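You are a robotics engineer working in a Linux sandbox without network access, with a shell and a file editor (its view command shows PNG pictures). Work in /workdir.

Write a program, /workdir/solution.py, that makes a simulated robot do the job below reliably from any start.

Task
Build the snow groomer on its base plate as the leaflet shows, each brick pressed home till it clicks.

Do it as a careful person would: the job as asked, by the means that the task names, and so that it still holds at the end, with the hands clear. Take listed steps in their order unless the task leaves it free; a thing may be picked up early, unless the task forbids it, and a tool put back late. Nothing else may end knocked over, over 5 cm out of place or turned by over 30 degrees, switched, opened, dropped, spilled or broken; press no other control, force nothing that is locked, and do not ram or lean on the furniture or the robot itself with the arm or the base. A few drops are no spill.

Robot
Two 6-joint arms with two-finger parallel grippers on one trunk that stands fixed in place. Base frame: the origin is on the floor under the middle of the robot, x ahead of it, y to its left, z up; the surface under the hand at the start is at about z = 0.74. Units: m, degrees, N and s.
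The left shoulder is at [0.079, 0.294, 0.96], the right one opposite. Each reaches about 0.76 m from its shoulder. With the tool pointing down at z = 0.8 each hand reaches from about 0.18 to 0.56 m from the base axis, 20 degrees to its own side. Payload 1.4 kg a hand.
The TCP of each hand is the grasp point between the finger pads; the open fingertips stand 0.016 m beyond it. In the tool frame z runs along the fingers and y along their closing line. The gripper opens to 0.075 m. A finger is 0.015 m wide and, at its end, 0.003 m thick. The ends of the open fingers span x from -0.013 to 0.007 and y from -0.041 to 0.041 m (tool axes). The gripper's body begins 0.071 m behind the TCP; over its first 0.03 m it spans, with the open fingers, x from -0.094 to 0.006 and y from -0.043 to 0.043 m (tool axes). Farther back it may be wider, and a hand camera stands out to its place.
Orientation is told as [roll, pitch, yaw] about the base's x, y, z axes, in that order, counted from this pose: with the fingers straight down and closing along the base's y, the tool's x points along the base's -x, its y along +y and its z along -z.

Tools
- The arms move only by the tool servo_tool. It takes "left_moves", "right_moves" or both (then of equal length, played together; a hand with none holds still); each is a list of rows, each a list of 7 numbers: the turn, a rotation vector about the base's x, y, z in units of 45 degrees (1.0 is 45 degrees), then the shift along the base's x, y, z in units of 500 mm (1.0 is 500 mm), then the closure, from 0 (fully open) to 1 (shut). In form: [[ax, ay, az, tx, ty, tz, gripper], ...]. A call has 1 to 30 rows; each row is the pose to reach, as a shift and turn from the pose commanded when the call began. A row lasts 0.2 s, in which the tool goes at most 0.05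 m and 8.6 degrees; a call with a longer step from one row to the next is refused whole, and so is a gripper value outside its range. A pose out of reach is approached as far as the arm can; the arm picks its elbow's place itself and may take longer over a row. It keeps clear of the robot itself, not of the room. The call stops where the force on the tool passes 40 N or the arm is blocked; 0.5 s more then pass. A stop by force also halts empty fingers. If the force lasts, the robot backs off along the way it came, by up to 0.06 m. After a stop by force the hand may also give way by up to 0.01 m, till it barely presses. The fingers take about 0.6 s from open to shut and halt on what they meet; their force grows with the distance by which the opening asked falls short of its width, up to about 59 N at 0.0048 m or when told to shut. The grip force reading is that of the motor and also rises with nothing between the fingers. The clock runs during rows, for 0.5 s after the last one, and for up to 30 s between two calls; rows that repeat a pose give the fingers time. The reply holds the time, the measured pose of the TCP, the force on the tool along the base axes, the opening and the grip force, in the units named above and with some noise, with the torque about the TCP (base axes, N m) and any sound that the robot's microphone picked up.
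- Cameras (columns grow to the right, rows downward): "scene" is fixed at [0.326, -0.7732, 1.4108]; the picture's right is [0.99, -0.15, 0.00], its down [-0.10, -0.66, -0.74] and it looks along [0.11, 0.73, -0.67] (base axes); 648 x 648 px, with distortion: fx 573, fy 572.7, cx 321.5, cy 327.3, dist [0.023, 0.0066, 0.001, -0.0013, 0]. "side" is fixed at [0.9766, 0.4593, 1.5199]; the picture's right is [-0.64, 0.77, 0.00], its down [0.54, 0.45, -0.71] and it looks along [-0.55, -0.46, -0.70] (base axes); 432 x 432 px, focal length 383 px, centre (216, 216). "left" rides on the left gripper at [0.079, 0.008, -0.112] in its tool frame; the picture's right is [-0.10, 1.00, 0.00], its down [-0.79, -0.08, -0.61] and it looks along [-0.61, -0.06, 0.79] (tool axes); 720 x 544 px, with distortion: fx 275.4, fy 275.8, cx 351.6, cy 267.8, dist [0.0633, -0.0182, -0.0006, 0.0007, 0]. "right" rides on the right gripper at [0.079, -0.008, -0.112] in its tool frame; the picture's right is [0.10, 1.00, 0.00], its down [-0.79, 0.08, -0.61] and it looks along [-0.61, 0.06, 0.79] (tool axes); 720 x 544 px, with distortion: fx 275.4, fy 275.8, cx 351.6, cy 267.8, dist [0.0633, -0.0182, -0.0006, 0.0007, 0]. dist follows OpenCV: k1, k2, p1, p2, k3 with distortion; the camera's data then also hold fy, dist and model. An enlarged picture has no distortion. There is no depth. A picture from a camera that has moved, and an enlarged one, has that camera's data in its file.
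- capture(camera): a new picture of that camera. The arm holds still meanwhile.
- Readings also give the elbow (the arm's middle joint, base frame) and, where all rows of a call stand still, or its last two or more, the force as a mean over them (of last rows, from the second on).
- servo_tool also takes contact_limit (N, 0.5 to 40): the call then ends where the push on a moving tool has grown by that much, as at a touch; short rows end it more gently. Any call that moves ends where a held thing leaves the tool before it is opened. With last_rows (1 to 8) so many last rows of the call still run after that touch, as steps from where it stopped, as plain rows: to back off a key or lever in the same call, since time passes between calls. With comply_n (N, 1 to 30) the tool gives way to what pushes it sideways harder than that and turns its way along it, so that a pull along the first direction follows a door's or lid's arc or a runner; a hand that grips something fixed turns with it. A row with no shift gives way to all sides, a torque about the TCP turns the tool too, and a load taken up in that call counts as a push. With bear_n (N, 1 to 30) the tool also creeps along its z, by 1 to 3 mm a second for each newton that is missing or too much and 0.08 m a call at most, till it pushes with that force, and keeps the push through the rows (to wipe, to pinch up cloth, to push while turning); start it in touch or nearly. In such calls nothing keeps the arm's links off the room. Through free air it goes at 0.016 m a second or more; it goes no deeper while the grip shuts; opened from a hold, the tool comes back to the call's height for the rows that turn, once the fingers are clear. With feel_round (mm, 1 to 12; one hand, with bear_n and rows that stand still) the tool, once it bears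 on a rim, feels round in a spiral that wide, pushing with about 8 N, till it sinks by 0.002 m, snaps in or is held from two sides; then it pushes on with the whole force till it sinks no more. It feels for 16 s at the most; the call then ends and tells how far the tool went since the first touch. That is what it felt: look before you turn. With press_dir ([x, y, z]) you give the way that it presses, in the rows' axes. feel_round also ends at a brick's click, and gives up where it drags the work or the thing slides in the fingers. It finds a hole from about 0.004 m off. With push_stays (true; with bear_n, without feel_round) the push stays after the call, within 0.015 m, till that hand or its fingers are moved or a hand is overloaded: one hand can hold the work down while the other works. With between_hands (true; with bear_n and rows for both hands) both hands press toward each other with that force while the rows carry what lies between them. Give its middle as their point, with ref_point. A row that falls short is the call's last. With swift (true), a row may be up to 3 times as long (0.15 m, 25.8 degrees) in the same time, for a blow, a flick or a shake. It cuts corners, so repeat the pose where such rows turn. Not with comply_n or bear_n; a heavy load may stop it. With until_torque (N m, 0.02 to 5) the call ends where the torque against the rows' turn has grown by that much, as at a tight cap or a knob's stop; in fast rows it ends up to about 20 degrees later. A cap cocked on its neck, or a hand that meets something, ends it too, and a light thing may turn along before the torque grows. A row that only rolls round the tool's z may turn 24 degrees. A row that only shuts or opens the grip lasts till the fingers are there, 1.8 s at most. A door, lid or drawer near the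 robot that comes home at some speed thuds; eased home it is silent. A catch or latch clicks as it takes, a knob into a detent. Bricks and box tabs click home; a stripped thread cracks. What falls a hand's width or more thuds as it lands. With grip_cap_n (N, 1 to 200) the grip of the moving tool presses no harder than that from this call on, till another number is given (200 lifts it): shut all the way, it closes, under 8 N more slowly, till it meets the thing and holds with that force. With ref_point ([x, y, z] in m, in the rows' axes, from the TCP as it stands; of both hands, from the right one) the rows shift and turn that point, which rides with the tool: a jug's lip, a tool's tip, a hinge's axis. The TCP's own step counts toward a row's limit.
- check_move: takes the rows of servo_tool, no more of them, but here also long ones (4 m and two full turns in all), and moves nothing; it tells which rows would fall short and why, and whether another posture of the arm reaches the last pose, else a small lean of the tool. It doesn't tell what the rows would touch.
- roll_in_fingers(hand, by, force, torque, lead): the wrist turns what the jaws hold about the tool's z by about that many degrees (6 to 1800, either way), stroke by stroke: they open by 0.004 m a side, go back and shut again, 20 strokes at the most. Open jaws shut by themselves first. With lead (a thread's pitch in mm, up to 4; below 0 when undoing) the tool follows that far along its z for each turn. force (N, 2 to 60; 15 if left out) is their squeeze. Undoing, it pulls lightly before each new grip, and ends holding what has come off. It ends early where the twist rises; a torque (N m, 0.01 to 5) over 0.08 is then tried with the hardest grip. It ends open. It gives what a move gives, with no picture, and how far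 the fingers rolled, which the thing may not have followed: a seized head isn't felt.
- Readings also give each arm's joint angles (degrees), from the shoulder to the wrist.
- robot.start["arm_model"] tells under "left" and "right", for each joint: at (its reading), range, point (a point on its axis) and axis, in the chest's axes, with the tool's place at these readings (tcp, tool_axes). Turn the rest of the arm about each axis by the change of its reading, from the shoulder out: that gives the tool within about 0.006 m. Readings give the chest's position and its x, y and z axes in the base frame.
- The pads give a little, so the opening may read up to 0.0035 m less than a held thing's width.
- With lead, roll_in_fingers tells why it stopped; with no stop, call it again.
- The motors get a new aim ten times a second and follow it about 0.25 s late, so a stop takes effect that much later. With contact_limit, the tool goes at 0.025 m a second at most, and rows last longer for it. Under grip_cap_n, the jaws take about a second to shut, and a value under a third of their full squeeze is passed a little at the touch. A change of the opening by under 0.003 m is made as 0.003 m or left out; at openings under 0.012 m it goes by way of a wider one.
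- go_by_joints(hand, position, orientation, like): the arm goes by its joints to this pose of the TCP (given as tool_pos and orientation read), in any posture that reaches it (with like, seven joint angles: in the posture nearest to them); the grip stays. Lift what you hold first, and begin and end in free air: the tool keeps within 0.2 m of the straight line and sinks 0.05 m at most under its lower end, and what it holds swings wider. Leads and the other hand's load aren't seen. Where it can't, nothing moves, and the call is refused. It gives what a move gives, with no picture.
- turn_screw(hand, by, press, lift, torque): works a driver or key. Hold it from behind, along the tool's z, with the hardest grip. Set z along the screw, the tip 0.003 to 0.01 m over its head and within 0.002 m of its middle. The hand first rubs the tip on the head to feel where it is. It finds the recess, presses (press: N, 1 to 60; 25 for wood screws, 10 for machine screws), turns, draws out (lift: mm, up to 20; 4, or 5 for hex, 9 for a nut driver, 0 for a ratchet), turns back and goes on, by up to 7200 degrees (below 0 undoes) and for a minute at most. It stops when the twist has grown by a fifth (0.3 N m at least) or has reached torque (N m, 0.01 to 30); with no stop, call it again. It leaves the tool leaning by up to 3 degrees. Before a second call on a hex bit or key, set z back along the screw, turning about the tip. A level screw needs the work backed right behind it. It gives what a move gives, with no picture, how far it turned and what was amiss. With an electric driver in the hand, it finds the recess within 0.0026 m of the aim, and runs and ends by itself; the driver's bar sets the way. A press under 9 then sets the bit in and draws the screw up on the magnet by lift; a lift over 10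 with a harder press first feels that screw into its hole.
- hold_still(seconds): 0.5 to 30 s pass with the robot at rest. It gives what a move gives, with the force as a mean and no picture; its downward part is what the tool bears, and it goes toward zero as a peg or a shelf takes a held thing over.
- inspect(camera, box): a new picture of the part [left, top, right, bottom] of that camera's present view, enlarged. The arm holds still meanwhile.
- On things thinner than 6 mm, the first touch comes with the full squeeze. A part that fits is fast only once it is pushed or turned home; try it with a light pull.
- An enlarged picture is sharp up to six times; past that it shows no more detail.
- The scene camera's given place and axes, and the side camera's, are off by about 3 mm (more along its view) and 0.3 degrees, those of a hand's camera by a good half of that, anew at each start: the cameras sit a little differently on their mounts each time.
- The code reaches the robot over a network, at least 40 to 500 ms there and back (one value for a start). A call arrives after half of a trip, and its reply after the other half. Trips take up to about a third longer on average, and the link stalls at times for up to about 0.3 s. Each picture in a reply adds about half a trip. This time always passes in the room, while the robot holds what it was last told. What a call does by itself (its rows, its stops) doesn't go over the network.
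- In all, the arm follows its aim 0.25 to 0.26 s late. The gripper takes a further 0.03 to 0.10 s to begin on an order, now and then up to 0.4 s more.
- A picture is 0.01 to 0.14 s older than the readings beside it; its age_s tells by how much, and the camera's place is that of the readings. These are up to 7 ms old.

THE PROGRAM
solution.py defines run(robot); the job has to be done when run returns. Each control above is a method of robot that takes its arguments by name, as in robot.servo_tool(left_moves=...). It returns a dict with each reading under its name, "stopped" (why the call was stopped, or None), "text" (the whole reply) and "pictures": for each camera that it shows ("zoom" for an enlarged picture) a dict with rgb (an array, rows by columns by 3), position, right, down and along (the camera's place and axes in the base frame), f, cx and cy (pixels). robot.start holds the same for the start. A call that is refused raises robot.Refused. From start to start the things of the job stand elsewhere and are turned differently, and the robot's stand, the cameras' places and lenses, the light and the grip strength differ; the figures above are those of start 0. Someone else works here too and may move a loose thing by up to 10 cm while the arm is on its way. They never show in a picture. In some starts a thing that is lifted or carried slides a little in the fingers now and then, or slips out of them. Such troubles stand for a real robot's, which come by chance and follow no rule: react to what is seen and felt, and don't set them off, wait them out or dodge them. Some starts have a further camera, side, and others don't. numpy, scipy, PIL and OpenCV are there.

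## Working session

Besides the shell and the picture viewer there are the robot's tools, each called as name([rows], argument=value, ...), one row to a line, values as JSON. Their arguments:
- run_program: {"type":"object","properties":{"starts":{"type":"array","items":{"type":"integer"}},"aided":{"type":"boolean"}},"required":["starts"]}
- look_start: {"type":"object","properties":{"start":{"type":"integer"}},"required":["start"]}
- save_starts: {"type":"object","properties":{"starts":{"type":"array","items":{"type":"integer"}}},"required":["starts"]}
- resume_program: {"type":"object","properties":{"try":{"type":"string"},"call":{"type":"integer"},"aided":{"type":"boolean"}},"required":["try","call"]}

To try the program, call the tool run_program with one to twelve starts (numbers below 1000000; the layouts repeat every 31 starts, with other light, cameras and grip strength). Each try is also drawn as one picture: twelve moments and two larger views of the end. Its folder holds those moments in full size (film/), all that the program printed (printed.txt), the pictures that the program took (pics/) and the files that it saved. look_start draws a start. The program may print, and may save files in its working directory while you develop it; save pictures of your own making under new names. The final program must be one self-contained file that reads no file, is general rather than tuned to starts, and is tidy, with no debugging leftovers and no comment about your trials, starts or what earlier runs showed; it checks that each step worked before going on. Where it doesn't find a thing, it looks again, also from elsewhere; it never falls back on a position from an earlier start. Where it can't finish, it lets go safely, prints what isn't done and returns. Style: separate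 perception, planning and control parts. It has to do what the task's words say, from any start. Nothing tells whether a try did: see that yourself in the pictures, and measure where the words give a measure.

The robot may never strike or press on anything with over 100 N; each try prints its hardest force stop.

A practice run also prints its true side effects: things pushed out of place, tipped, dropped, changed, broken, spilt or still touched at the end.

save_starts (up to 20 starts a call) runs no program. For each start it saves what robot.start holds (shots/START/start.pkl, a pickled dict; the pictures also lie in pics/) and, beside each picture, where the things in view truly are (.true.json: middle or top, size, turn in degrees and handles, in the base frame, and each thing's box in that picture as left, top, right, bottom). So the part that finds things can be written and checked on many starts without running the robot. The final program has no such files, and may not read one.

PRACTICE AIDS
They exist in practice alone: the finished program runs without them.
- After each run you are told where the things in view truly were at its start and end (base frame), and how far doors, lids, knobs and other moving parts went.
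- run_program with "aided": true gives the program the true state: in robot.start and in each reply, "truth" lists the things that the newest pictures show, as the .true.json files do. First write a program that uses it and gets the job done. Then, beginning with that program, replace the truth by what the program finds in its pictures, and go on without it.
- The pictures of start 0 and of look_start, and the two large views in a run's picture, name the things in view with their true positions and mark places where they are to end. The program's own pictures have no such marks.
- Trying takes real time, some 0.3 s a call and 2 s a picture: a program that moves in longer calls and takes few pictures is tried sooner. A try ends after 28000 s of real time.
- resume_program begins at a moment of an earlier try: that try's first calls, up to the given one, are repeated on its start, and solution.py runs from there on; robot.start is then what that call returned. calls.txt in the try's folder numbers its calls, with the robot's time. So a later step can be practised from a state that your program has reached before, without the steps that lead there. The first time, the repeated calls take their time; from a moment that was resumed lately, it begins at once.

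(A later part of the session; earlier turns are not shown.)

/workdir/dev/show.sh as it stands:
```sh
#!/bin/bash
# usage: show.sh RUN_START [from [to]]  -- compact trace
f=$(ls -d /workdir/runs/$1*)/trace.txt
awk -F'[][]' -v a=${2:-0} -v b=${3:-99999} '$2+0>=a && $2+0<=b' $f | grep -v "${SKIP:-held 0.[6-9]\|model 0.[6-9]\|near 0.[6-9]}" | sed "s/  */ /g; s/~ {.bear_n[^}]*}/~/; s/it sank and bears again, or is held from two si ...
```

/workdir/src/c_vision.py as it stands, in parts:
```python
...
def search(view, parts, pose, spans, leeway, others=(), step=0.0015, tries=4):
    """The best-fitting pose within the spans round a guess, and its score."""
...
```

run_program(starts=[132,133,134,135,136,137,138,139])

```text
start 132: the program ran to its end; ended at 1352 s after 735 calls; force stops 0; side effects: none; picture: runs/030_start132/film.png
truly, at the start (base frame, m): light blue base plate middle [0.596, -0.054, 0.745], turned -100.0 degrees; yellow two-by-four sloped brick middle [0.425, 0.142, 0.752], turned 99.0 degrees; grey two-by-four brick middle [0.579, 0.157, 0.752], turned 48.0 degrees; black two-by-two sloped brick middle [0.614, -0.318, 0.752], turned -79.0 degrees; black two-by-two sloped brick middle [0.372, -0.055, 0.752], turned 126.0 degrees; black two-by-four brick middle [0.408, -0.388, 0.752], turned 59.0 degrees; black two-by-four brick middle [0.446, -0.068, 0.752], turned -62.0 degrees; red two-by-six brick middle [0.414, 0.343, 0.752], turned 76.0 degrees; yellow one-by-two brick middle [0.657, 0.314, 0.752], turned 106.0 degrees; yellow one-by-two brick middle [0.371, 0.239, 0.752], turned -126.0 degrees; red two-by-six brick middle [0.577, -0.209, 0.752], turned 180.0 degrees; white two-by-four brick middle [0.399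, 0.031, 0.752], turned -168.0 degrees; red two-by-four sloped brick middle [0.551, -0.504, 0.752], turned 29.0 degrees; red two-by-four building plate middle [0.528, -0.355, 0.745], turned -66.0 degrees; orange round brick middle [0.493, 0.223, 0.752], turned 169.0 degrees; grey round brick middle [0.372, 0.187, 0.752], turned 170.0 degrees
truly, at the end (base frame, m): light blue base plate middle [0.463, -0.177, 0.745], turned -105.0 degrees; yellow two-by-four sloped brick middle [0.443, -0.254, 0.758], turned -105.0 degrees; grey two-by-four brick middle [0.484, -0.099, 0.758], turned -15.0 degrees; black two-by-two sloped brick middle [0.486, -0.216, 0.758], turned -105.0 degrees; black two-by-two sloped brick middle [0.424, -0.199, 0.758], turned -105.0 degrees; black two-by-four brick middle [0.437, -0.153, 0.758], turned 75.0 degrees; black two-by-four brick middle [0.498, -0.169, 0.758], turned 75.0 degrees; red two-by-six brick middle [0.472, -0.146, 0.777], turned -15.0 degrees; yellow one-by-two brick middle [0.488, -0.208, 0.777], turned 166.0 degrees; yellow one-by-two brick middle [0.426, -0.192, 0.777], turned 165.0 degrees; red two-by-six brick middle [0.463, -0.177, 0.777], turned 165.0 degrees; white two-by-four brick middle [0.463, -0.177, 0.797], turned 165.0 degrees; red two-by-four sloped brick middle [0.471, -0.146, 0.797], turned 75.0 degrees; red two-by-four building plate middle [0.463, -0.177, 0.809], turned -15.0 degrees; orange round brick middle [0.463, -0.177, 0.822], turned 75.0 degrees; grey round brick middle [0.446, -0.147, 0.816], turned -134.0 degrees

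start 133: the program ran to its end; ended at 2883 s after 1500 calls; force stops 51, the hardest at 48 N; side effects: none; picture: runs/030_start133/film.png
truly, at the start (base frame, m): light blue base plate middle [0.571, -0.113, 0.745], turned 98.0 degrees; yellow two-by-four sloped brick middle [0.55, -0.308, 0.752], turned -15.0 degrees; grey two-by-four brick middle [0.519, 0.051, 0.752], turned -179.0 degrees; black two-by-two sloped brick middle [0.352, -0.379, 0.752], turned -82.0 degrees; black two-by-two sloped brick middle [0.551, -0.447, 0.752], turned 51.0 degrees; black two-by-four brick middle [0.429, -0.502, 0.752], turned 58.0 degrees; black two-by-four brick middle [0.52, 0.143, 0.752], turned -52.0 degrees; red two-by-six brick middle [0.496, 0.334, 0.752], turned 133.0 degrees; yellow one-by-two brick middle [0.404, 0.347, 0.752], turned 15.0 degrees; yellow one-by-two brick middle [0.364, 0.199, 0.752], turned -119.0 degrees; red two-by-six brick middle [0.412, -0.02, 0.752], turned -143.0 degrees; white two-by-four brick middle [0.343, -0.231, 0.752], turned 172.0 degrees; red two-by-four sloped brick middle [0.374, -0.158, 0.752], turned 0.0 degrees; red two-by-four building plate middle [0.454, -0.23, 0.745], turned -98.0 degrees; orange round brick middle [0.405, 0.125, 0.752], turned 66.0 degrees; grey round brick middle [0.452, 0.217, 0.752], turned -140.0 degrees
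truly, at the end (base frame, m): light blue base plate middle [0.464, -0.204, 0.745], turned 106.0 degrees; yellow two-by-four sloped brick middle [0.486, -0.281, 0.758], turned -74.0 degrees; grey two-by-four brick middle [0.441, -0.127, 0.758], turned -164.0 degrees; black two-by-two sloped brick middle [0.442, -0.244, 0.758], turned -74.0 degrees; black two-by-two sloped brick middle [0.504, -0.226, 0.758], turned -74.0 degrees; black two-by-four brick middle [0.429, -0.198, 0.758], turned 106.0 degrees; black two-by-four brick middle [0.49, -0.18, 0.758], turned -74.0 degrees; red two-by-six brick middle [0.455, -0.173, 0.777], turned -164.0 degrees; yellow one-by-two brick middle [0.501, -0.218, 0.777], turned 16.0 degrees; yellow one-by-two brick middle [0.44, -0.236, 0.777], turned -164.0 degrees; red two-by-six brick middle [0.464, -0.204, 0.777], turned -164.0 degrees; white two-by-four brick middle [0.464, -0.204, 0.797], turned -164.0 degrees; red two-by-four sloped brick middle [0.455, -0.173, 0.797], turned 106.0 degrees; red two-by-four building plate middle [0.464, -0.204, 0.809], turned -164.0 degrees; orange round brick middle [0.464, -0.204, 0.822], turned 16.0 degrees; grey round brick middle [0.434, -0.188, 0.816], turned 170.0 degrees
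the black 2x2 slope doesn't go onto its studs

start 134: the program ran to its end; ended at 2139 s after 1101 calls; force stops 0; side effects: none; picture: runs/030_start134/film.png
truly, at the start (base frame, m): light blue base plate middle [0.504, 0.102, 0.745], turned 5.0 degrees; yellow two-by-four sloped brick middle [0.491, -0.354, 0.752], turned 55.0 degrees; grey two-by-four brick middle [0.532, 0.252, 0.752], turned 173.0 degrees; black two-by-two sloped brick middle [0.605, -0.366, 0.752], turned -71.0 degrees; black two-by-two sloped brick middle [0.602, -0.197, 0.752], turned -94.0 degrees; black two-by-four brick middle [0.424, -0.127, 0.752], turned -93.0 degrees; black two-by-four brick middle [0.496, -0.023, 0.752], turned -102.0 degrees; red two-by-six brick middle [0.687, 0.284, 0.752], turned 52.0 degrees; yellow one-by-two brick middle [0.367, -0.065, 0.752], turned -113.0 degrees; yellow one-by-two brick middle [0.495, 0.324, 0.752], turned -6.0 degrees; red two-by-six brick middle [0.491, -0.126, 0.752], turned -70.0 degrees; white two-by-four brick middle [0.374, -0.203, 0.752], turned -17.0 degrees; red two-by-four sloped brick middle [0.58, -0.27, 0.752], turned -84.0 degrees; red two-by-four building plate middle [0.411, -0.434, 0.745], turned -76.0 degrees; orange round brick middle [0.515, 0.391, 0.752], turned -63.0 degrees; grey round brick middle [0.481, 0.471, 0.752], turned 37.0 degrees
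truly, at the end (base frame, m): light blue base plate middle [0.458, 0.152, 0.745], turned 2.0 degrees; yellow two-by-four sloped brick middle [0.378, 0.149, 0.758], turned -178.0 degrees; grey two-by-four brick middle [0.538, 0.155, 0.758], turned 92.0 degrees; black two-by-two sloped brick middle [0.425, 0.183, 0.758], turned -178.0 degrees; black two-by-two sloped brick middle [0.427, 0.119, 0.758], turned -178.0 degrees; black two-by-four brick middle [0.475, 0.121, 0.758], turned -178.0 degrees; black two-by-four brick middle [0.473, 0.184, 0.758], turned -178.0 degrees; red two-by-six brick middle [0.49, 0.153, 0.777], turned 92.0 degrees; yellow one-by-two brick middle [0.435, 0.119, 0.777], turned -88.0 degrees; yellow one-by-two brick middle [0.433, 0.183, 0.777], turned 92.0 degrees; red two-by-six brick middle [0.458, 0.152, 0.777], turned -88.0 degrees; white two-by-four brick middle [0.458, 0.152, 0.797], turned -88.0 degrees; red two-by-four sloped brick middle [0.49, 0.153, 0.797], turned 2.0 degrees; red two-by-four building plate middle [0.458, 0.152, 0.809], turned 92.0 degrees; orange round brick middle [0.458, 0.152, 0.822], turned -178.0 degrees; grey round brick middle [0.481, 0.177, 0.816], turned -25.0 degrees
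the grey 2x4 brick doesn't go onto its studs
the grey 2x4 brick doesn't go onto its studs
the white 2x4 brick doesn't go onto its studs

start 135: the program ran to its end; ended at 1622 s after 884 calls; force stops 0; side effects: none; picture: runs/030_start135/film.png
truly, at the start (base frame, m): light blue base plate middle [0.466, 0.049, 0.745], turned -138.0 degrees; yellow two-by-four sloped brick middle [0.573, -0.266, 0.752], turned 90.0 degrees; grey two-by-four brick middle [0.389, 0.559, 0.752], turned 90.0 degrees; black two-by-two sloped brick middle [0.665, -0.284, 0.752], turned -12.0 degrees; black two-by-two sloped brick middle [0.466, -0.212, 0.752], turned -175.0 degrees; black two-by-four brick middle [0.443, -0.403, 0.752], turned -30.0 degrees; black two-by-four brick middle [0.503, 0.435, 0.752], turned 50.0 degrees; red two-by-six brick middle [0.374, 0.391, 0.752], turned -96.0 degrees; yellow one-by-two brick middle [0.622, 0.27, 0.752], turned -19.0 degrees; yellow one-by-two brick middle [0.554, 0.336, 0.752], turned -112.0 degrees; red two-by-six brick middle [0.389, -0.175, 0.752], turned -89.0 degrees; white two-by-four brick middle [0.643, 0.144, 0.752], turned -80.0 degrees; red two-by-four sloped brick middle [0.435, -0.297, 0.752], turned 100.0 degrees; red two-by-four building plate middle [0.578, -0.153, 0.745], turned 150.0 degrees; orange round brick middle [0.389, 0.216, 0.752], turned 108.0 degrees; grey round brick middle [0.458, 0.271, 0.752], turned 160.0 degrees
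truly, at the end (base frame, m): light blue base plate middle [0.468, 0.038, 0.745], turned -139.0 degrees; yellow two-by-four sloped brick middle [0.407, -0.014, 0.758], turned -139.0 degrees; grey two-by-four brick middle [0.528, 0.091, 0.758], turned -49.0 degrees; black two-by-two sloped brick middle [0.464, -0.007, 0.758], turned -139.0 degrees; black two-by-two sloped brick middle [0.422, 0.041, 0.758], turned -139.0 degrees; black two-by-four brick middle [0.501, 0.025, 0.758], turned -139.0 degrees; black two-by-four brick middle [0.459, 0.073, 0.758], turned 41.0 degrees; red two-by-six brick middle [0.468, 0.038, 0.777], turned 131.0 degrees; yellow one-by-two brick middle [0.47, -0.002, 0.777], turned 131.0 degrees; yellow one-by-two brick middle [0.428, 0.047, 0.778], turned 131.0 degrees; red two-by-six brick middle [0.492, 0.059, 0.777], turned 131.0 degrees; white two-by-four brick middle [0.467, 0.038, 0.796], turned -49.0 degrees; red two-by-four sloped brick middle [0.492, 0.059, 0.797], turned 41.0 degrees; red two-by-four building plate middle [0.467, 0.038, 0.809], turned -49.0 degrees; orange round brick middle [0.467, 0.038, 0.822], turned -49.0 degrees; grey round brick middle [0.47, 0.072, 0.816], turned 40.0 degrees
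the black 2x2 slope doesn't go onto its studs
the yellow 1x2 brick doesn't go onto its studs

start 136: the program ran to its end; ended at 3245 s after 1500 calls; force stops 1, the hardest at 43 N; side effects: none; picture: runs/030_start136/film.png
truly, at the start (base frame, m): light blue base plate middle [0.552, -0.203, 0.745], turned 29.0 degrees; yellow two-by-four sloped brick middle [0.392, -0.027, 0.752], turned 98.0 degrees; grey two-by-four brick middle [0.534, 0.192, 0.752], turned 88.0 degrees; black two-by-two sloped brick middle [0.406, -0.435, 0.752], turned -12.0 degrees; black two-by-two sloped brick middle [0.441, -0.365, 0.752], turned -101.0 degrees; black two-by-four brick middle [0.563, -0.407, 0.752], turned 18.0 degrees; black two-by-four brick middle [0.387, 0.055, 0.752], turned -89.0 degrees; red two-by-six brick middle [0.438, 0.245, 0.752], turned -28.0 degrees; yellow one-by-two brick middle [0.304, 0.262, 0.752], turned 129.0 degrees; yellow one-by-two brick middle [0.521, -0.042, 0.752], turned 2.0 degrees; red two-by-six brick middle [0.382, -0.531, 0.752], turned 87.0 degrees; white two-by-four brick middle [0.415, 0.138, 0.752], turned 57.0 degrees; red two-by-four sloped brick middle [0.375, -0.292, 0.752], turned 11.0 degrees; red two-by-four building plate middle [0.504, -0.487, 0.745], turned 3.0 degrees; orange round brick middle [0.326, -0.197, 0.752], turned -93.0 degrees; grey round brick middle [0.454, 0.072, 0.752], turned 8.0 degrees
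truly, at the end (base frame, m): light blue base plate middle [0.499, -0.239, 0.745], turned 89.0 degrees; yellow two-by-four sloped brick middle [0.498, -0.319, 0.758], turned -91.0 degrees; grey two-by-four brick middle [0.501, -0.159, 0.758], turned 179.0 degrees; black two-by-two sloped brick middle [0.531, -0.271, 0.758], turned -91.0 degrees; black two-by-two sloped brick middle [0.467, -0.27, 0.758], turned -91.0 degrees; black two-by-four brick middle [0.532, -0.223, 0.758], turned 89.0 degrees; black two-by-four brick middle [0.468, -0.222, 0.758], turned -91.0 degrees; red two-by-six brick middle [0.5, -0.207, 0.777], turned 179.0 degrees; yellow one-by-two brick middle [0.531, -0.263, 0.777], turned -1.0 degrees; yellow one-by-two brick middle [0.467, -0.262, 0.777], turned -1.0 degrees; red two-by-six brick middle [0.499, -0.239, 0.777], turned 179.0 degrees; white two-by-four brick middle [0.499, -0.239, 0.797], turned -1.0 degrees; red two-by-four sloped brick middle [0.5, -0.207, 0.797], turned 89.0 degrees; red two-by-four building plate middle [0.499, -0.239, 0.809], turned -1.0 degrees; orange round brick middle [0.326, -0.197, 0.752], turned -93.0 degrees; grey round brick middle [0.475, -0.214, 0.816], turned -58.0 degrees
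the black 2x4 brick doesn't go onto its studs
the black 2x4 brick doesn't go onto its studs
the black 2x4 brick doesn't go onto its studs
the black 2x4 brick doesn't go onto its studs
the black 2x4 brick doesn't go onto its studs
the yellow 1x2 brick doesn't go onto its studs
the yellow 1x2 brick doesn't go onto its studs
the yellow 1x2 brick doesn't go onto its studs

start 137: the program ran to its end; ended at 1650 s after 944 calls; force stops 0; side effects: none; picture: runs/030_start137/film.png
truly, at the start (base frame, m): light blue base plate middle [0.535, -0.019, 0.745], turned -87.0 degrees; yellow two-by-four sloped brick middle [0.405, 0.19, 0.752], turned -59.0 degrees; grey two-by-four brick middle [0.645, 0.149, 0.752], turned 6.0 degrees; black two-by-two sloped brick middle [0.399, -0.297, 0.752], turned 7.0 degrees; black two-by-two sloped brick middle [0.411, 0.009, 0.752], turned 63.0 degrees; black two-by-four brick middle [0.634, -0.411, 0.752], turned -75.0 degrees; black two-by-four brick middle [0.553, 0.229, 0.752], turned -50.0 degrees; red two-by-six brick middle [0.72, 0.253, 0.752], turned 101.0 degrees; yellow one-by-two brick middle [0.387, 0.336, 0.752], turned -157.0 degrees; yellow one-by-two brick middle [0.369, 0.083, 0.752], turned -124.0 degrees; red two-by-six brick middle [0.45, -0.214, 0.752], turned -95.0 degrees; white two-by-four brick middle [0.392, 0.453, 0.752], turned 12.0 degrees; red two-by-four sloped brick middle [0.561, -0.189, 0.752], turned 85.0 degrees; red two-by-four building plate middle [0.53, -0.305, 0.745], turned -177.0 degrees; orange round brick middle [0.503, 0.309, 0.752], turned -46.0 degrees; grey round brick middle [0.491, 0.178, 0.752], turned -113.0 degrees
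truly, at the end (base frame, m): light blue base plate middle [0.431, -0.066, 0.745], turned -76.0 degrees; yellow two-by-four sloped brick middle [0.411, 0.012, 0.758], turned 104.0 degrees; grey two-by-four brick middle [0.451, -0.143, 0.758], turned 14.0 degrees; black two-by-two sloped brick middle [0.454, -0.027, 0.758], turned 104.0 degrees; black two-by-two sloped brick middle [0.392, -0.043, 0.758], turned 104.0 degrees; black two-by-four brick middle [0.404, -0.089, 0.758], turned 104.0 degrees; black two-by-four brick middle [0.466, -0.073, 0.758], turned -76.0 degrees; red two-by-six brick middle [0.439, -0.097, 0.777], turned 14.0 degrees; yellow one-by-two brick middle [0.394, -0.05, 0.777], turned 15.0 degrees; yellow one-by-two brick middle [0.456, -0.035, 0.777], turned -166.0 degrees; red two-by-six brick middle [0.431, -0.066, 0.777], turned 14.0 degrees; white two-by-four brick middle [0.431, -0.066, 0.797], turned 14.0 degrees; red two-by-four sloped brick middle [0.439, -0.097, 0.797], turned -76.0 degrees; red two-by-four building plate middle [0.431, -0.066, 0.809], turned 14.0 degrees; orange round brick middle [0.431, -0.066, 0.822], turned -166.0 degrees; grey round brick middle [0.46, -0.083, 0.816], turned 38.0 degrees
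the black 2x4 brick isn't where it was
the yellow 1x2 brick doesn't go onto its studs

start 138: the program ran to its end; ended at 2698 s after 1409 calls; force stops 0; side effects: none; picture: runs/030_start138/film.png
truly, at the start (base frame, m): light blue base plate middle [0.487, -0.054, 0.745], turned 96.0 degrees; yellow two-by-four sloped brick middle [0.36, -0.115, 0.752], turned -121.0 degrees; grey two-by-four brick middle [0.473, 0.374, 0.752], turned 98.0 degrees; black two-by-two sloped brick middle [0.442, -0.33, 0.752], turned -83.0 degrees; black two-by-two sloped brick middle [0.553, -0.314, 0.752], turned -10.0 degrees; black two-by-four brick middle [0.639, -0.132, 0.752], turned 60.0 degrees; black two-by-four brick middle [0.622, 0.157, 0.752], turned -89.0 degrees; red two-by-six brick middle [0.582, 0.338, 0.752], turned 125.0 degrees; yellow one-by-two brick middle [0.416, 0.45, 0.752], turned 2.0 degrees; yellow one-by-two brick middle [0.545, 0.149, 0.752], turned 156.0 degrees; red two-by-six brick middle [0.601, 0.035, 0.752], turned -86.0 degrees; white two-by-four brick middle [0.398, 0.114, 0.752], turned -36.0 degrees; red two-by-four sloped brick middle [0.442, -0.223, 0.752], turned 25.0 degrees; red two-by-four building plate middle [0.457, -0.457, 0.745], turned 128.0 degrees; orange round brick middle [0.388, 0.374, 0.752], turned -176.0 degrees; grey round brick middle [0.444, 0.294, 0.752], turned 72.0 degrees
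truly, at the end (base frame, m): light blue base plate middle [0.456, -0.033, 0.745], turned 118.0 degrees; yellow two-by-four sloped brick middle [0.493, -0.104, 0.758], turned -62.0 degrees; grey two-by-four brick middle [0.419, 0.038, 0.758], turned 28.0 degrees; black two-by-two sloped brick middle [0.443, -0.076, 0.758], turned -62.0 degrees; black two-by-two sloped brick middle [0.499, -0.046, 0.758], turned -62.0 degrees; black two-by-four brick middle [0.42, -0.034, 0.758], turned 118.0 degrees; black two-by-four brick middle [0.477, -0.004, 0.758], turned 118.0 degrees; red two-by-six brick middle [0.456, -0.033, 0.777], turned -152.0 degrees; yellow one-by-two brick middle [0.439, -0.069, 0.777], turned -153.0 degrees; yellow one-by-two brick middle [0.495, -0.039, 0.777], turned 28.0 degrees; red two-by-six brick middle [0.441, -0.005, 0.777], turned 28.0 degrees; white two-by-four brick middle [0.456, -0.033, 0.797], turned -152.0 degrees; red two-by-four sloped brick middle [0.441, -0.005, 0.797], turned 118.0 degrees; red two-by-four building plate middle [0.456, -0.033, 0.809], turned 28.0 degrees; orange round brick middle [0.456, -0.033, 0.822], turned 28.0 degrees; grey round brick middle [0.424, -0.023, 0.816], turned 8.0 degrees
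the yellow 2x4 slope doesn't go onto its studs
the black 2x2 slope doesn't go onto its studs
the yellow 1x2 brick doesn't go onto its studs
the red 2x4 slope doesn't go onto its studs
the red 2x4 slope doesn't go onto its studs
the grey round brick doesn't go onto its studs
the grey round brick doesn't go onto its studs

start 139: the program ran to its end; ended at 3025 s after 1500 calls; force stops 0; side effects: groomer is still touched; picture: runs/030_start139/film.png
truly, at the start (base frame, m): light blue base plate middle [0.549, -0.213, 0.745], turned -179.0 degrees; yellow two-by-four sloped brick middle [0.382, -0.242, 0.752], turned 24.0 degrees; grey two-by-four brick middle [0.396, 0.064, 0.752], turned -138.0 degrees; black two-by-two sloped brick middle [0.425, -0.53, 0.752], turned -14.0 degrees; black two-by-two sloped brick middle [0.453, -0.456, 0.752], turned -157.0 degrees; black two-by-four brick middle [0.342, -0.46, 0.752], turned 7.0 degrees; black two-by-four brick middle [0.501, 0.337, 0.752], turned -22.0 degrees; red two-by-six brick middle [0.562, 0.229, 0.752], turned -98.0 degrees; yellow one-by-two brick middle [0.409, 0.282, 0.752], turned -93.0 degrees; yellow one-by-two brick middle [0.429, -0.026, 0.752], turned 75.0 degrees; red two-by-six brick middle [0.382, -0.352, 0.752], turned -100.0 degrees; white two-by-four brick middle [0.548, 0.056, 0.752], turned 135.0 degrees; red two-by-four sloped brick middle [0.487, -0.385, 0.752], turned -137.0 degrees; red two-by-four building plate middle [0.521, -0.096, 0.745], turned 163.0 degrees; orange round brick middle [0.386, -0.119, 0.752], turned 93.0 degrees; grey round brick middle [0.315, -0.114, 0.752], turned 52.0 degrees
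truly, at the end (base frame, m): light blue base plate middle [0.464, -0.244, 0.745], turned 178.0 degrees; yellow two-by-four sloped brick middle [0.384, -0.241, 0.758], turned 178.0 degrees; grey two-by-four brick middle [0.544, -0.247, 0.758], turned 88.0 degrees; black two-by-two sloped brick middle [0.431, -0.275, 0.758], turned 178.0 degrees; black two-by-two sloped brick middle [0.433, -0.211, 0.758], turned 178.0 degrees; black two-by-four brick middle [0.481, -0.213, 0.758], turned -2.0 degrees; black two-by-four brick middle [0.479, -0.277, 0.758], turned -2.0 degrees; red two-by-six brick middle [0.496, -0.245, 0.777], turned 88.0 degrees; yellow one-by-two brick middle [0.439, -0.275, 0.777], turned -92.0 degrees; yellow one-by-two brick middle [0.441, -0.211, 0.777], turned 88.0 degrees; red two-by-six brick middle [0.464, -0.244, 0.777], turned 88.0 degrees; white two-by-four brick middle [0.464, -0.244, 0.796], turned -92.0 degrees; red two-by-four sloped brick middle [0.496, -0.245, 0.797], turned -2.0 degrees; red two-by-four building plate middle [0.464, -0.244, 0.809], turned -92.0 degrees; orange round brick middle [0.464, -0.244, 0.825], turned -2.0 degrees; grey round brick middle [0.489, -0.221, 0.816], turned 5.0 degrees
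the black 2x2 slope isn't where it was
the red 2x6 brick doesn't go onto its studs
the right hand doesn't get its fingertips down beside the studs
the white 2x4 brick doesn't go onto its studs
the white 2x4 brick doesn't go onto its studs
the red 2x4 plate doesn't go onto its studs
the red 2x4 plate doesn't go onto its studs
the red 2x4 plate doesn't go onto its studs
the red 2x4 plate doesn't go onto its studs
the red 2x4 plate doesn't go onto its studs
```

```bash
cd /workdir; cat > dev/stats.py <<'E'
# per-brick summary: rubs per landing, p = press without success, (n)* = click at that force, T = tamp, P = pop, S = force stop
import sys,glob,re
for f in sorted(glob.glob('/workdir/runs/%s*/trace.txt'%sys.argv[1])):
    out=[];cur=None;pend='';n=0
    for l in open(f):
        if 'STEP' in l or 'FINISH' in l or 'ABORT' in l:
            if cur is not None: out.append(cur+(str(n) if n else ''))
            m=re.search(r'STEP BUILD (\w+) (\S+) (\w+).* (left|right) (\S+)',l);cur=m and '%s%s%s%s%s:'%(m[1][:2],m[2][:3],m[3][0],m[4][0].upper(),m[5].split('/')[0]);n=0
        if cur is None: continue
        if ' rub ' in l: n+=1
        if ' ~ ' in l: pend+='*'*l.count('click')+'P'*l.count('pop')+'S'*('passed its limit' in l)
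        m=re.search(r'press (\d+) F',l)
        if m:
            if n: cur+=' %d'%n;n=0
            if pend: cur+='(%s)%s'%(m[1],pend);pend=''
        if ' ease ' in l and pend: cur+='(e)'+pend;pend=''
        if 'TAMP' in l: cur+=' T'
        if 'MISHAP' in l: cur+=(' %d'%n if n else '')+'!';n=0
    print(f.split('/')[-2][4:],' | '.join(out))
E
python dev/stats.py 030
```

```text
start132 gr2x4bR20: 1(30)* | ye2x4sR0: 1(30)* | bl2x2sR0: 1(18)* | bl2x2sR0: 1(18)* | bl2x4bR0: 1(30)* | bl2x4bR0: 1(30)* | ye1x2bR0: 1(18)* | ye1x2bR0: 8 4(30)* | re2x6bR20: 1(30)* | re2x6bR0: 1(30)* | wh2x4bR0: 1(30)* | re2x4pR0: 1(30)* | re2x4sR20: 1(30)* | grroubR0: 1(18)* | orroubR0: 1(18)*
start133 gr2x4bL20: 17(30)* | ye2x4sR10: 9 T(18)* | bl2x2sR0: 1 T(46)S T(46)S | bl2x2sR-10: 24! | bl2x2sR0: 1(18)* | bl2x4bR0: 8(30)* | bl2x4bR0: 1(18)* | ye1x2bR0: 1(e)*P T(18)*(46)S T(46)S T(46)S T(46)S T(46)S T(46)S T(46)S T(46)S T(46)S T(46)S T(46)S T(46)S T(46)S T(46)S T(46)S T(46)S T(46)S T(46)S T(46)S T(46)S T(46)S T(46)S T(46)S T(46)S | ye1x2bR0: 1(18)* | re2x6bR0: 1(30)* | re2x6bR0: 1(30)* | wh2x4bR0: 1(18)* | re2x4pR0: 3(30)* | re2x4sR0: 3(36)*P(e)* | grroubR0: 1(18)*(e)P T(18)*(46)S T(46)S T(46)S T(46)S T(46)S T(46)S T(46)S T(46)S T(46)S T(46)S T(46)S T(46)S T(46)S T(46)S T(46)S T(46)S T(46)S T(46)S T(46)S T(46)S T(46)S T(46)S T(46)S | orroubR20: 1(18)* T(46)S T(46)S T
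start134 gr2x4bL10: 24! | gr2x4bL0: 24! | gr2x4bL0: 1(36)* | ye2x4sL0: 1(30)* | bl2x2sL0: 4(18)* | bl2x2sL0: 12(18)* | bl2x4bL-10: 1(30)* | bl2x4bL0: 4(36)* | ye1x2bL0: 1(18)* | ye1x2bL0: 1(18)* | re2x6bL0: 1 T(30)* | re2x6bL0: 9(30)* | wh2x4bL0: 24! | wh2x4bL0: 1(18)* | re2x4pL0: 1(36)* | re2x4sL0: 1(30)* | grroubL0: 9(18)* | orroubL0: 1(18)*(e)P T(e)*
start135 gr2x4bL10: 4(e)*1 | ye2x4sR10: 1(30)* | bl2x2sR20: 24! | bl2x2sL0: 1(18)* | bl2x2sL0: 1(18)* | bl2x4bL0: 1(30)* | bl2x4bL0: 3(30)* | ye1x2bL0: 1(18)* | ye1x2bL20: 24! | ye1x2bL0: 1(18)* | re2x6bL10: 1(36)* | re2x6bL10: 2(30)* | wh2x4bL0: 1(30)* | re2x4pL-10: 1(30)* | re2x4sL20: 4 1(18)* | grroubL0: 1(18)* T(e)P* | orroubL0: 7(18)*
start136 gr2x4bR0: 1(30)* | ye2x4sR0: 18(30)* | bl2x2sR0: 9(30)* | bl2x2sR0: 1(18)* | bl2x4bR10: 24! | bl2x4bR0: 24! | bl2x4bR-10: 2(30)* | bl2x4bR10: 24! | bl2x4bR-10: 24! | bl2x4bR0: 24! | bl2x4bR-10: 1(30)* | ye1x2bR-10: 1(18)* | ye1x2bR0: 16 8! | ye1x2bR0: 24! | ye1x2bR10: 8 16! | ye1x2bR-10: 1(18)* | re2x6bR0: 1(18)* | re2x6bR0: 1(30)* | wh2x4bR0: 4 1(30)* | re2x4pR0: 2 T(46)S T(30)* | re2x4sR0: 9(30)* | grroubR-10: 1(18)*
start137 gr2x4bR20: 6(30)* | ye2x4sL0: 4(30)* | bl2x2sR0: 2(18)* | bl2x2sR0: 3(18)* | bl2x4bL20: 1(18)* | bl2x4bR0: 1(30)* | ye1x2bR0: 20(18)* | ye1x2bL10: 24! | ye1x2bR0: 1(18)*(e)P T(e)* | re2x6bR10: 1(30)* | re2x6bL-10: 7(30)* | wh2x4bL20: 1(18)* | re2x4pR0: 1(30)* | re2x4sR20: 1(36)* | grroubR0: 12 1(18)* | orroubL20: 1(18)*(e)P T(18)*
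start138 gr2x4bL0: 7(36)* | ye2x4sR0: 24! | ye2x4sR0: 1(30)* | bl2x2sR0: 1(18)* | bl2x2sR10: 24! | bl2x2sR0: 3(18)* | bl2x4bR0: 9(30)* | bl2x4bL10: 1(18)* | ye1x2bL20: 1(18)* | ye1x2bL20: 24! | ye1x2bR0: 1(18)*(e)*PP T(e)* | re2x6bL20: 1(30)* | re2x6bL0: 1(18)* | wh2x4bL-10: 6(30)* | re2x4pR0: 11(30)* | re2x4sR0: 24! | re2x4sR10: 24! | re2x4sR0: 9(18)* | grroubL10: 24! | grroubR0: 20 4! | grroubL10: 9(18)* | orroubL-10: 1(18)*
start139 gr2x4bR10: 2(30)* | ye2x4sR0: 1(30)* | bl2x2sR0: 1(36)* | bl2x2sR0: 3(18)* | bl2x4bR0: 1(30)* | bl2x4bR0: 1(30)* | ye1x2bR0: 1(18)* | ye1x2bR0: 9(18)* | re2x6bR0: 24! | re2x6bR10: 1(30)* | re2x6bR0:! | re2x6bR-10: 9(30)* | wh2x4bR0: 24! | wh2x4bR0: 24! | wh2x4bR0: 5(18)* | re2x4pR10: 24! | re2x4pR0: 24! | re2x4pR0: 24! | re2x4pR10: 24! | re2x4pR-10: 24! | re2x4pR-10: 1(30)* | re2x4sR0: 1(30)* | grroubR0: 1(18)* | orroubR0:1
```

```bash
cd /workdir; grep -n "STEP\|MISHAP" runs/030_start134/trace.txt | head -8 | cut -c1-120; SKIP=zzz W=120 dev/show.sh 030_start134 60 200 | grep -v "near\|held" | sed 's/ s 0\.[0-9]* 0\.[0-9]*//' | head -90
```

```text
22:[48] STEP drag left 0/25t cost 3.5 from [0.506 0.102] to [0.45 0.15] t=105
28:[65] STEP BUILD grey 2x4 brick left 10/32 cost 0.8 from [0.532 0.254] to [-0.08  0.  ] t=143
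106:[162] MISHAP the grey 2x4 brick doesn't go onto its studs
109:[170] STEP BUILD grey 2x4 brick left 0/32 cost 0.3 from [0.39 0.31] to [-0.08  0.  ] t=341
185:[263] MISHAP the grey 2x4 brick doesn't go onto its studs
188:[271] STEP BUILD grey 2x4 brick left 0/32 cost 0.2 from [0.389 0.309] to [-0.08  0.  ] t=544
209:[302] STEP relay yellow 2x4 slope right 0/64 cost 5.5 from [ 0.49  -0.356] to [0.41 0.01] t=590
215:[318] STEP BUILD yellow 2x4 slope left 0/64 cost 0.7 from [0.411 0.01 ] to [0.08 0.  ] t=622
[61] ease F 1.9 -2.1 5.9 T 0.02 0.11 -0.01
[65] model 0.85 0.7 -0.5 -0.7 0.1 -0.4 0.2
[65] STEP BUILD grey 2x4 brick left 10/32 cost 0.8 from [0.532 0.254] to [-0.08 0. ] t=143
[71] shut 30.7 -0.0 -0.0 -0.6 -0.0 0.3 -0.1
[76] model 0.83 1.0 2.2 -2.1 0.0 -0.6 -0.3
[76] Ew 1.2 3.0 26.5 0.5 -0.4 0.9 off 3.51 F -4.1 1.1 1.2
[78] E 1.9 0.2 7.4 -0.1 -0.2 0.0 off 1.96 F -0.1 0.3 1.9
[80] E 0.3 0.4 4.4 -0.1 0.0 -0.0 off 0.56 F 3.5 -1.0 0.0
[82] E 1.3 -1.2 5.5 -0.1 -0.2 -0.2 off 1.82 F -1.8 0.6 -0.2
[82] rub d1.8 miss -0.0 out 0.95 -0.32 by 0.0 0.0 0.0 plate 532.1 146.6 7
[84] Et 0.9 -1.1 4.2 -0.1 -0.3 -0.2 off 1.46 F -4.3 2.1 1.7
[84] rub d1.8 miss -0.6 out 0.95 -0.32 by 0.0 0.0 0.0 plate 532.1 147.1 7
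[86] Et 2.6 -1.8 4.3 -0.3 -0.7 -0.2 off 3.22 F -3.5 0.6 1.5
[86] rub d1.1 miss -0.2 out 0.95 -0.32 by 0.0 0.0 0.0 plate 532.4 148.1 7
[88] Et 2.8 -1.7 4.5 -0.2 -0.6 -0.3 off 3.44 F -4.3 1.2 0.5
[88] rub d1.1 miss -0.1 out 0.95 -0.32 by 0.0 0.0 0.0 plate 532.4 148.5 7
[90] Et 2.9 -0.8 4.5 -0.2 -0.6 -0.3 off 3.17 F -4.0 1.3 0.5
[90] rub d0.4 miss 0.5 out 0.95 -0.32 by 0.0 0.0 0.0 plate 532.6 149.0 7
[92] Et 2.6 -0.6 5.2 -0.2 -0.6 -0.3 off 2.79 F -2.9 1.5 -0.4
[92] rub d1.3 miss 0.9 out 0.95 -0.32 by 0.0 0.0 0.0 plate 532.3 148.0 7
[94] Et 3.4 -1.2 4.3 -0.2 -0.9 -0.4 off 3.83 F -4.2 0.3 1.6
[94] rub d0.6 miss 0.7 out 0.95 -0.32 by 0.0 0.0 0.0 plate 531.6 146.7 7
[96] Et 1.6 -2.8 4.8 -0.1 -0.6 -0.6 off 3.43 F -4.7 1.8 0.9
[96] rub d1.5 miss -1.9 out 0.95 -0.32 by 0.0 0.0 0.0 plate 531.8 146.8 7
[98] Et 1.8 -2.8 4.2 -0.1 -0.5 -0.6 off 3.51 F -4.9 1.3 1.9
[100] model 0.83 -0.3 0.1 0.5 -0.0 0.0 -0.0
[100] Ewt 0.6 -2.2 8.2 -0.0 -0.1 -0.6 off 2.43 F -1.9 1.3 -0.4
[101] Et 0.6 -2.3 8.1 -0.0 -0.1 -0.6 off 2.53 F -1.9 1.3 -0.4
[102] E 0.7 -2.3 8.1 -0.0 -0.1 -0.6 off 2.57 F -1.9 1.3 -0.4
[104] E 1.0 -2.0 8.3 -0.0 -0.1 -0.5 off 2.39 F -2.3 0.5 -0.4
[106] E 0.3 0.0 7.3 0.0 0.1 -0.4 off 0.52 F 1.6 -0.7 -0.1
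[106] rub d1.8 miss 0.5 out 0.95 -0.32 by -0.0 -0.0 0.0 plate 532.9 149.5 7
[108] Et 2.8 -0.7 4.4 -0.2 -0.4 -0.4 off 3.08 F -4.6 1.3 0.2
[108] rub d1.8 miss 0.9 out 0.95 -0.32 by 0.0 0.0 0.0 plate 532.5 148.8 7
[110] Et 2.5 -0.5 4.6 -0.1 -0.5 -0.5 off 2.78 F -4.3 1.8 0.0
[110] rub d2.7 miss 0.9 out 0.95 -0.32 by 0.0 0.0 0.0 plate 531.9 147.2 7
[112] Et 3.0 -1.0 4.3 -0.1 -0.6 -0.5 off 3.36 F -4.6 1.8 1.8
[112] rub d2.7 miss 0.5 out 0.95 -0.32 by 0.0 0.0 0.0 plate 531.6 146.6 7
[114] Et 2.2 -2.3 4.3 -0.1 -0.8 -0.7 off 3.46 F -4.4 0.8 1.6
[114] rub d2.0 miss -0.9 out 0.95 -0.32 by 0.0 0.0 0.7 plate 531.5 146.5 7
[116] Et 0.7 -2.0 4.2 0.0 -0.3 0.1 off 2.11 F -4.7 1.2 0.2
[116] rub d2.0 miss -1.1 out 0.95 -0.32 by -0.0 0.0 -0.0 plate 532.5 148.7 7
[118] Et 1.7 -2.1 4.3 -0.2 -0.7 0.1 off 2.70 F -4.9 2.0 1.0
[118] rub d1.3 miss -1.1 out 0.95 -0.32 by 0.0 0.0 -0.0 plate 533.0 149.5 7
[120] Et 1.8 1.2 4.6 -0.2 -0.4 0.2 off 2.22 F -3.4 1.5 0.3
[120] rub d2.2 miss 2.3 out 0.95 -0.32 by 0.0 0.0 -0.0 plate 533.2 149.3 7
[122] Et 3.3 0.5 4.5 -0.0 -0.7 0.2 off 3.37 F -3.3 1.4 1.2
[125] model 0.82 -0.3 -0.1 0.8 0.0 0.1 0.0
[125] Ewt 2.3 0.9 10.5 0.1 -0.3 0.2 off 2.49 F -0.3 0.7 -1.8
[126] Et 2.4 0.6 10.5 0.1 -0.2 0.2 off 2.53 F -0.3 0.7 -1.8
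[127] E 2.4 0.5 10.7 0.1 -0.3 0.2 off 2.57 F -0.3 0.7 -1.8
[129] E -0.5 0.7 7.6 0.2 0.1 0.1 off 0.88 F 4.8 -1.1 -0.1
[131] E 1.1 -2.0 9.5 0.1 -0.2 0.1 off 2.31 F -2.2 1.5 -0.5
[133] E -0.9 -1.3 7.1 0.2 0.1 0.1 off 1.63 F -1.7 -0.6 -0.8
[135] E 1.2 -2.1 8.8 0.0 -0.3 0.1 off 2.42 F -0.3 -0.2 -1.0
[137] E 1.2 -2.0 8.8 0.1 -0.3 0.1 off 2.41 F -0.9 -0.8 0.8
[139] E -1.1 -1.2 5.8 0.1 -0.0 0.1 off 1.67 F 5.2 -1.5 -1.8
[141] E -0.4 -0.8 6.3 0.1 -0.2 0.2 off 0.98 F 0.1 -0.4 -0.6
[141] rub d1.8 miss -0.4 out 0.95 -0.32 by -0.0 0.0 -0.0 plate 533.6 149.3 7
[143] Et 2.5 -0.4 4.4 -0.1 -0.9 0.2 off 2.63 F -3.8 0.3 -0.1
[143] rub d1.8 miss 0.8 out 0.95 -0.32 by 0.0 0.0 -0.0 plate 533.0 149.5 7
[145] Et 3.3 -0.4 4.4 -0.1 -0.9 0.2 off 3.39 F -4.5 1.5 0.3
[145] rub d1.1 miss 1.2 out 0.95 -0.32 by 0.0 0.0 -0.0 plate 532.5 148.1 7
[147] Et 3.0 -0.6 5.7 -0.1 -0.9 0.2 off 3.16 F -4.2 1.1 0.5
[147] rub d2.0 miss 0.8 out 0.95 -0.32 by 0.0 0.0 -0.0 plate 532.1 146.9 7
[149] Et 2.8 -1.7 4.6 -0.0 -1.0 0.1 off 3.29 F -3.9 1.7 0.8
[149] rub d2.9 miss -0.2 out 0.95 -0.32 by 0.0 0.0 -0.0 plate 532.0 146.9 7
[151] Et 2.3 -1.6 4.4 0.1 -0.9 0.1 off 2.85 F -4.0 1.8 -0.2
[151] rub d2.9 miss -0.1 out 0.95 -0.32 by -0.0 0.0 -0.0 plate 532.6 148.3 7
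[153] Et 2.5 -1.5 4.4 0.1 -1.0 0.1 off 2.94 F -3.3 1.0 0.5
[153] rub d2.2 miss 0.0 out 0.95 -0.32 by -0.0 0.0 -0.0 plate 532.7 148.9 7
[155] Et 2.0 -1.2 4.5 0.0 -1.0 0.1 off 2.42 F -4.2 1.9 -0.5
[155] rub d3.1 miss -0.3 out 0.95 -0.32 by 0.0 0.0 -0.0 plate 532.4 148.1 7
[157] Et 2.4 -1.3 4.3 -0.0 -1.0 0.1 off 2.78 F -4.6 0.7 2.0
[160] model 0.83 -0.1 0.6 1.1 -0.0 0.1 -0.1
[160] Ewt 1.1 -0.5 10.5 0.1 -0.7 0.2 off 1.31 F 5.6 -1.3 -1.9
[161] Et 0.4 -0.3 10.3 0.1 -0.6 0.2 off 0.62 F 5.6 -1.3 -1.9
[162] MISHAP the grey 2x4 brick doesn't go onto its studs
[170] found | missing 0
[170] STEP BUILD grey 2x4 brick left 0/32 cost 0.3 from [0.39 0.31] to [-0.08 0. ] t=341
[176] shut 30.7 0.6 0.1 0.3 0.2 -0.2 0.1
[180] model 0.84 0.4 1.0 -2.5 -0.1 -0.5 -0.2
[180] Ew -1.0 -3.3 26.5 0.3 0.3 0.5 off 3.57 F -0.3 0.1 1.3
[182] E -1.6 -0.1 6.4 0.3 0.2 -0.1 off 1.62 F -5.2 2.6 0.9
[184] E 0.5 -0.4 4.4 0.1 -0.2 -0.2 off 0.75 F 2.7 -0.9 1.0
[184] rub d1.8 miss 0.4 out -0.95 0.32 by -0.0 0.0 0.0 plate 532.9 147.1 7
[186] Et -4.0 1.5 4.3 -0.1 0.7 -0.4 off 4.41 F -3.7 2.2 1.5
[186] rub d1.8 miss 0.3 out -0.95 0.32 by -0.0 -0.0 0.0 plate 532.3 147.6 7
[188] Et -3.5 1.4 4.2 -0.2 0.6 -0.5 off 4.00 F -4.5 2.0 0.7
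[188] rub d1.1 miss 0.0 out -0.95 0.32 by 0.0 -0.0 0.0 plate 532.3 147.2 7
```

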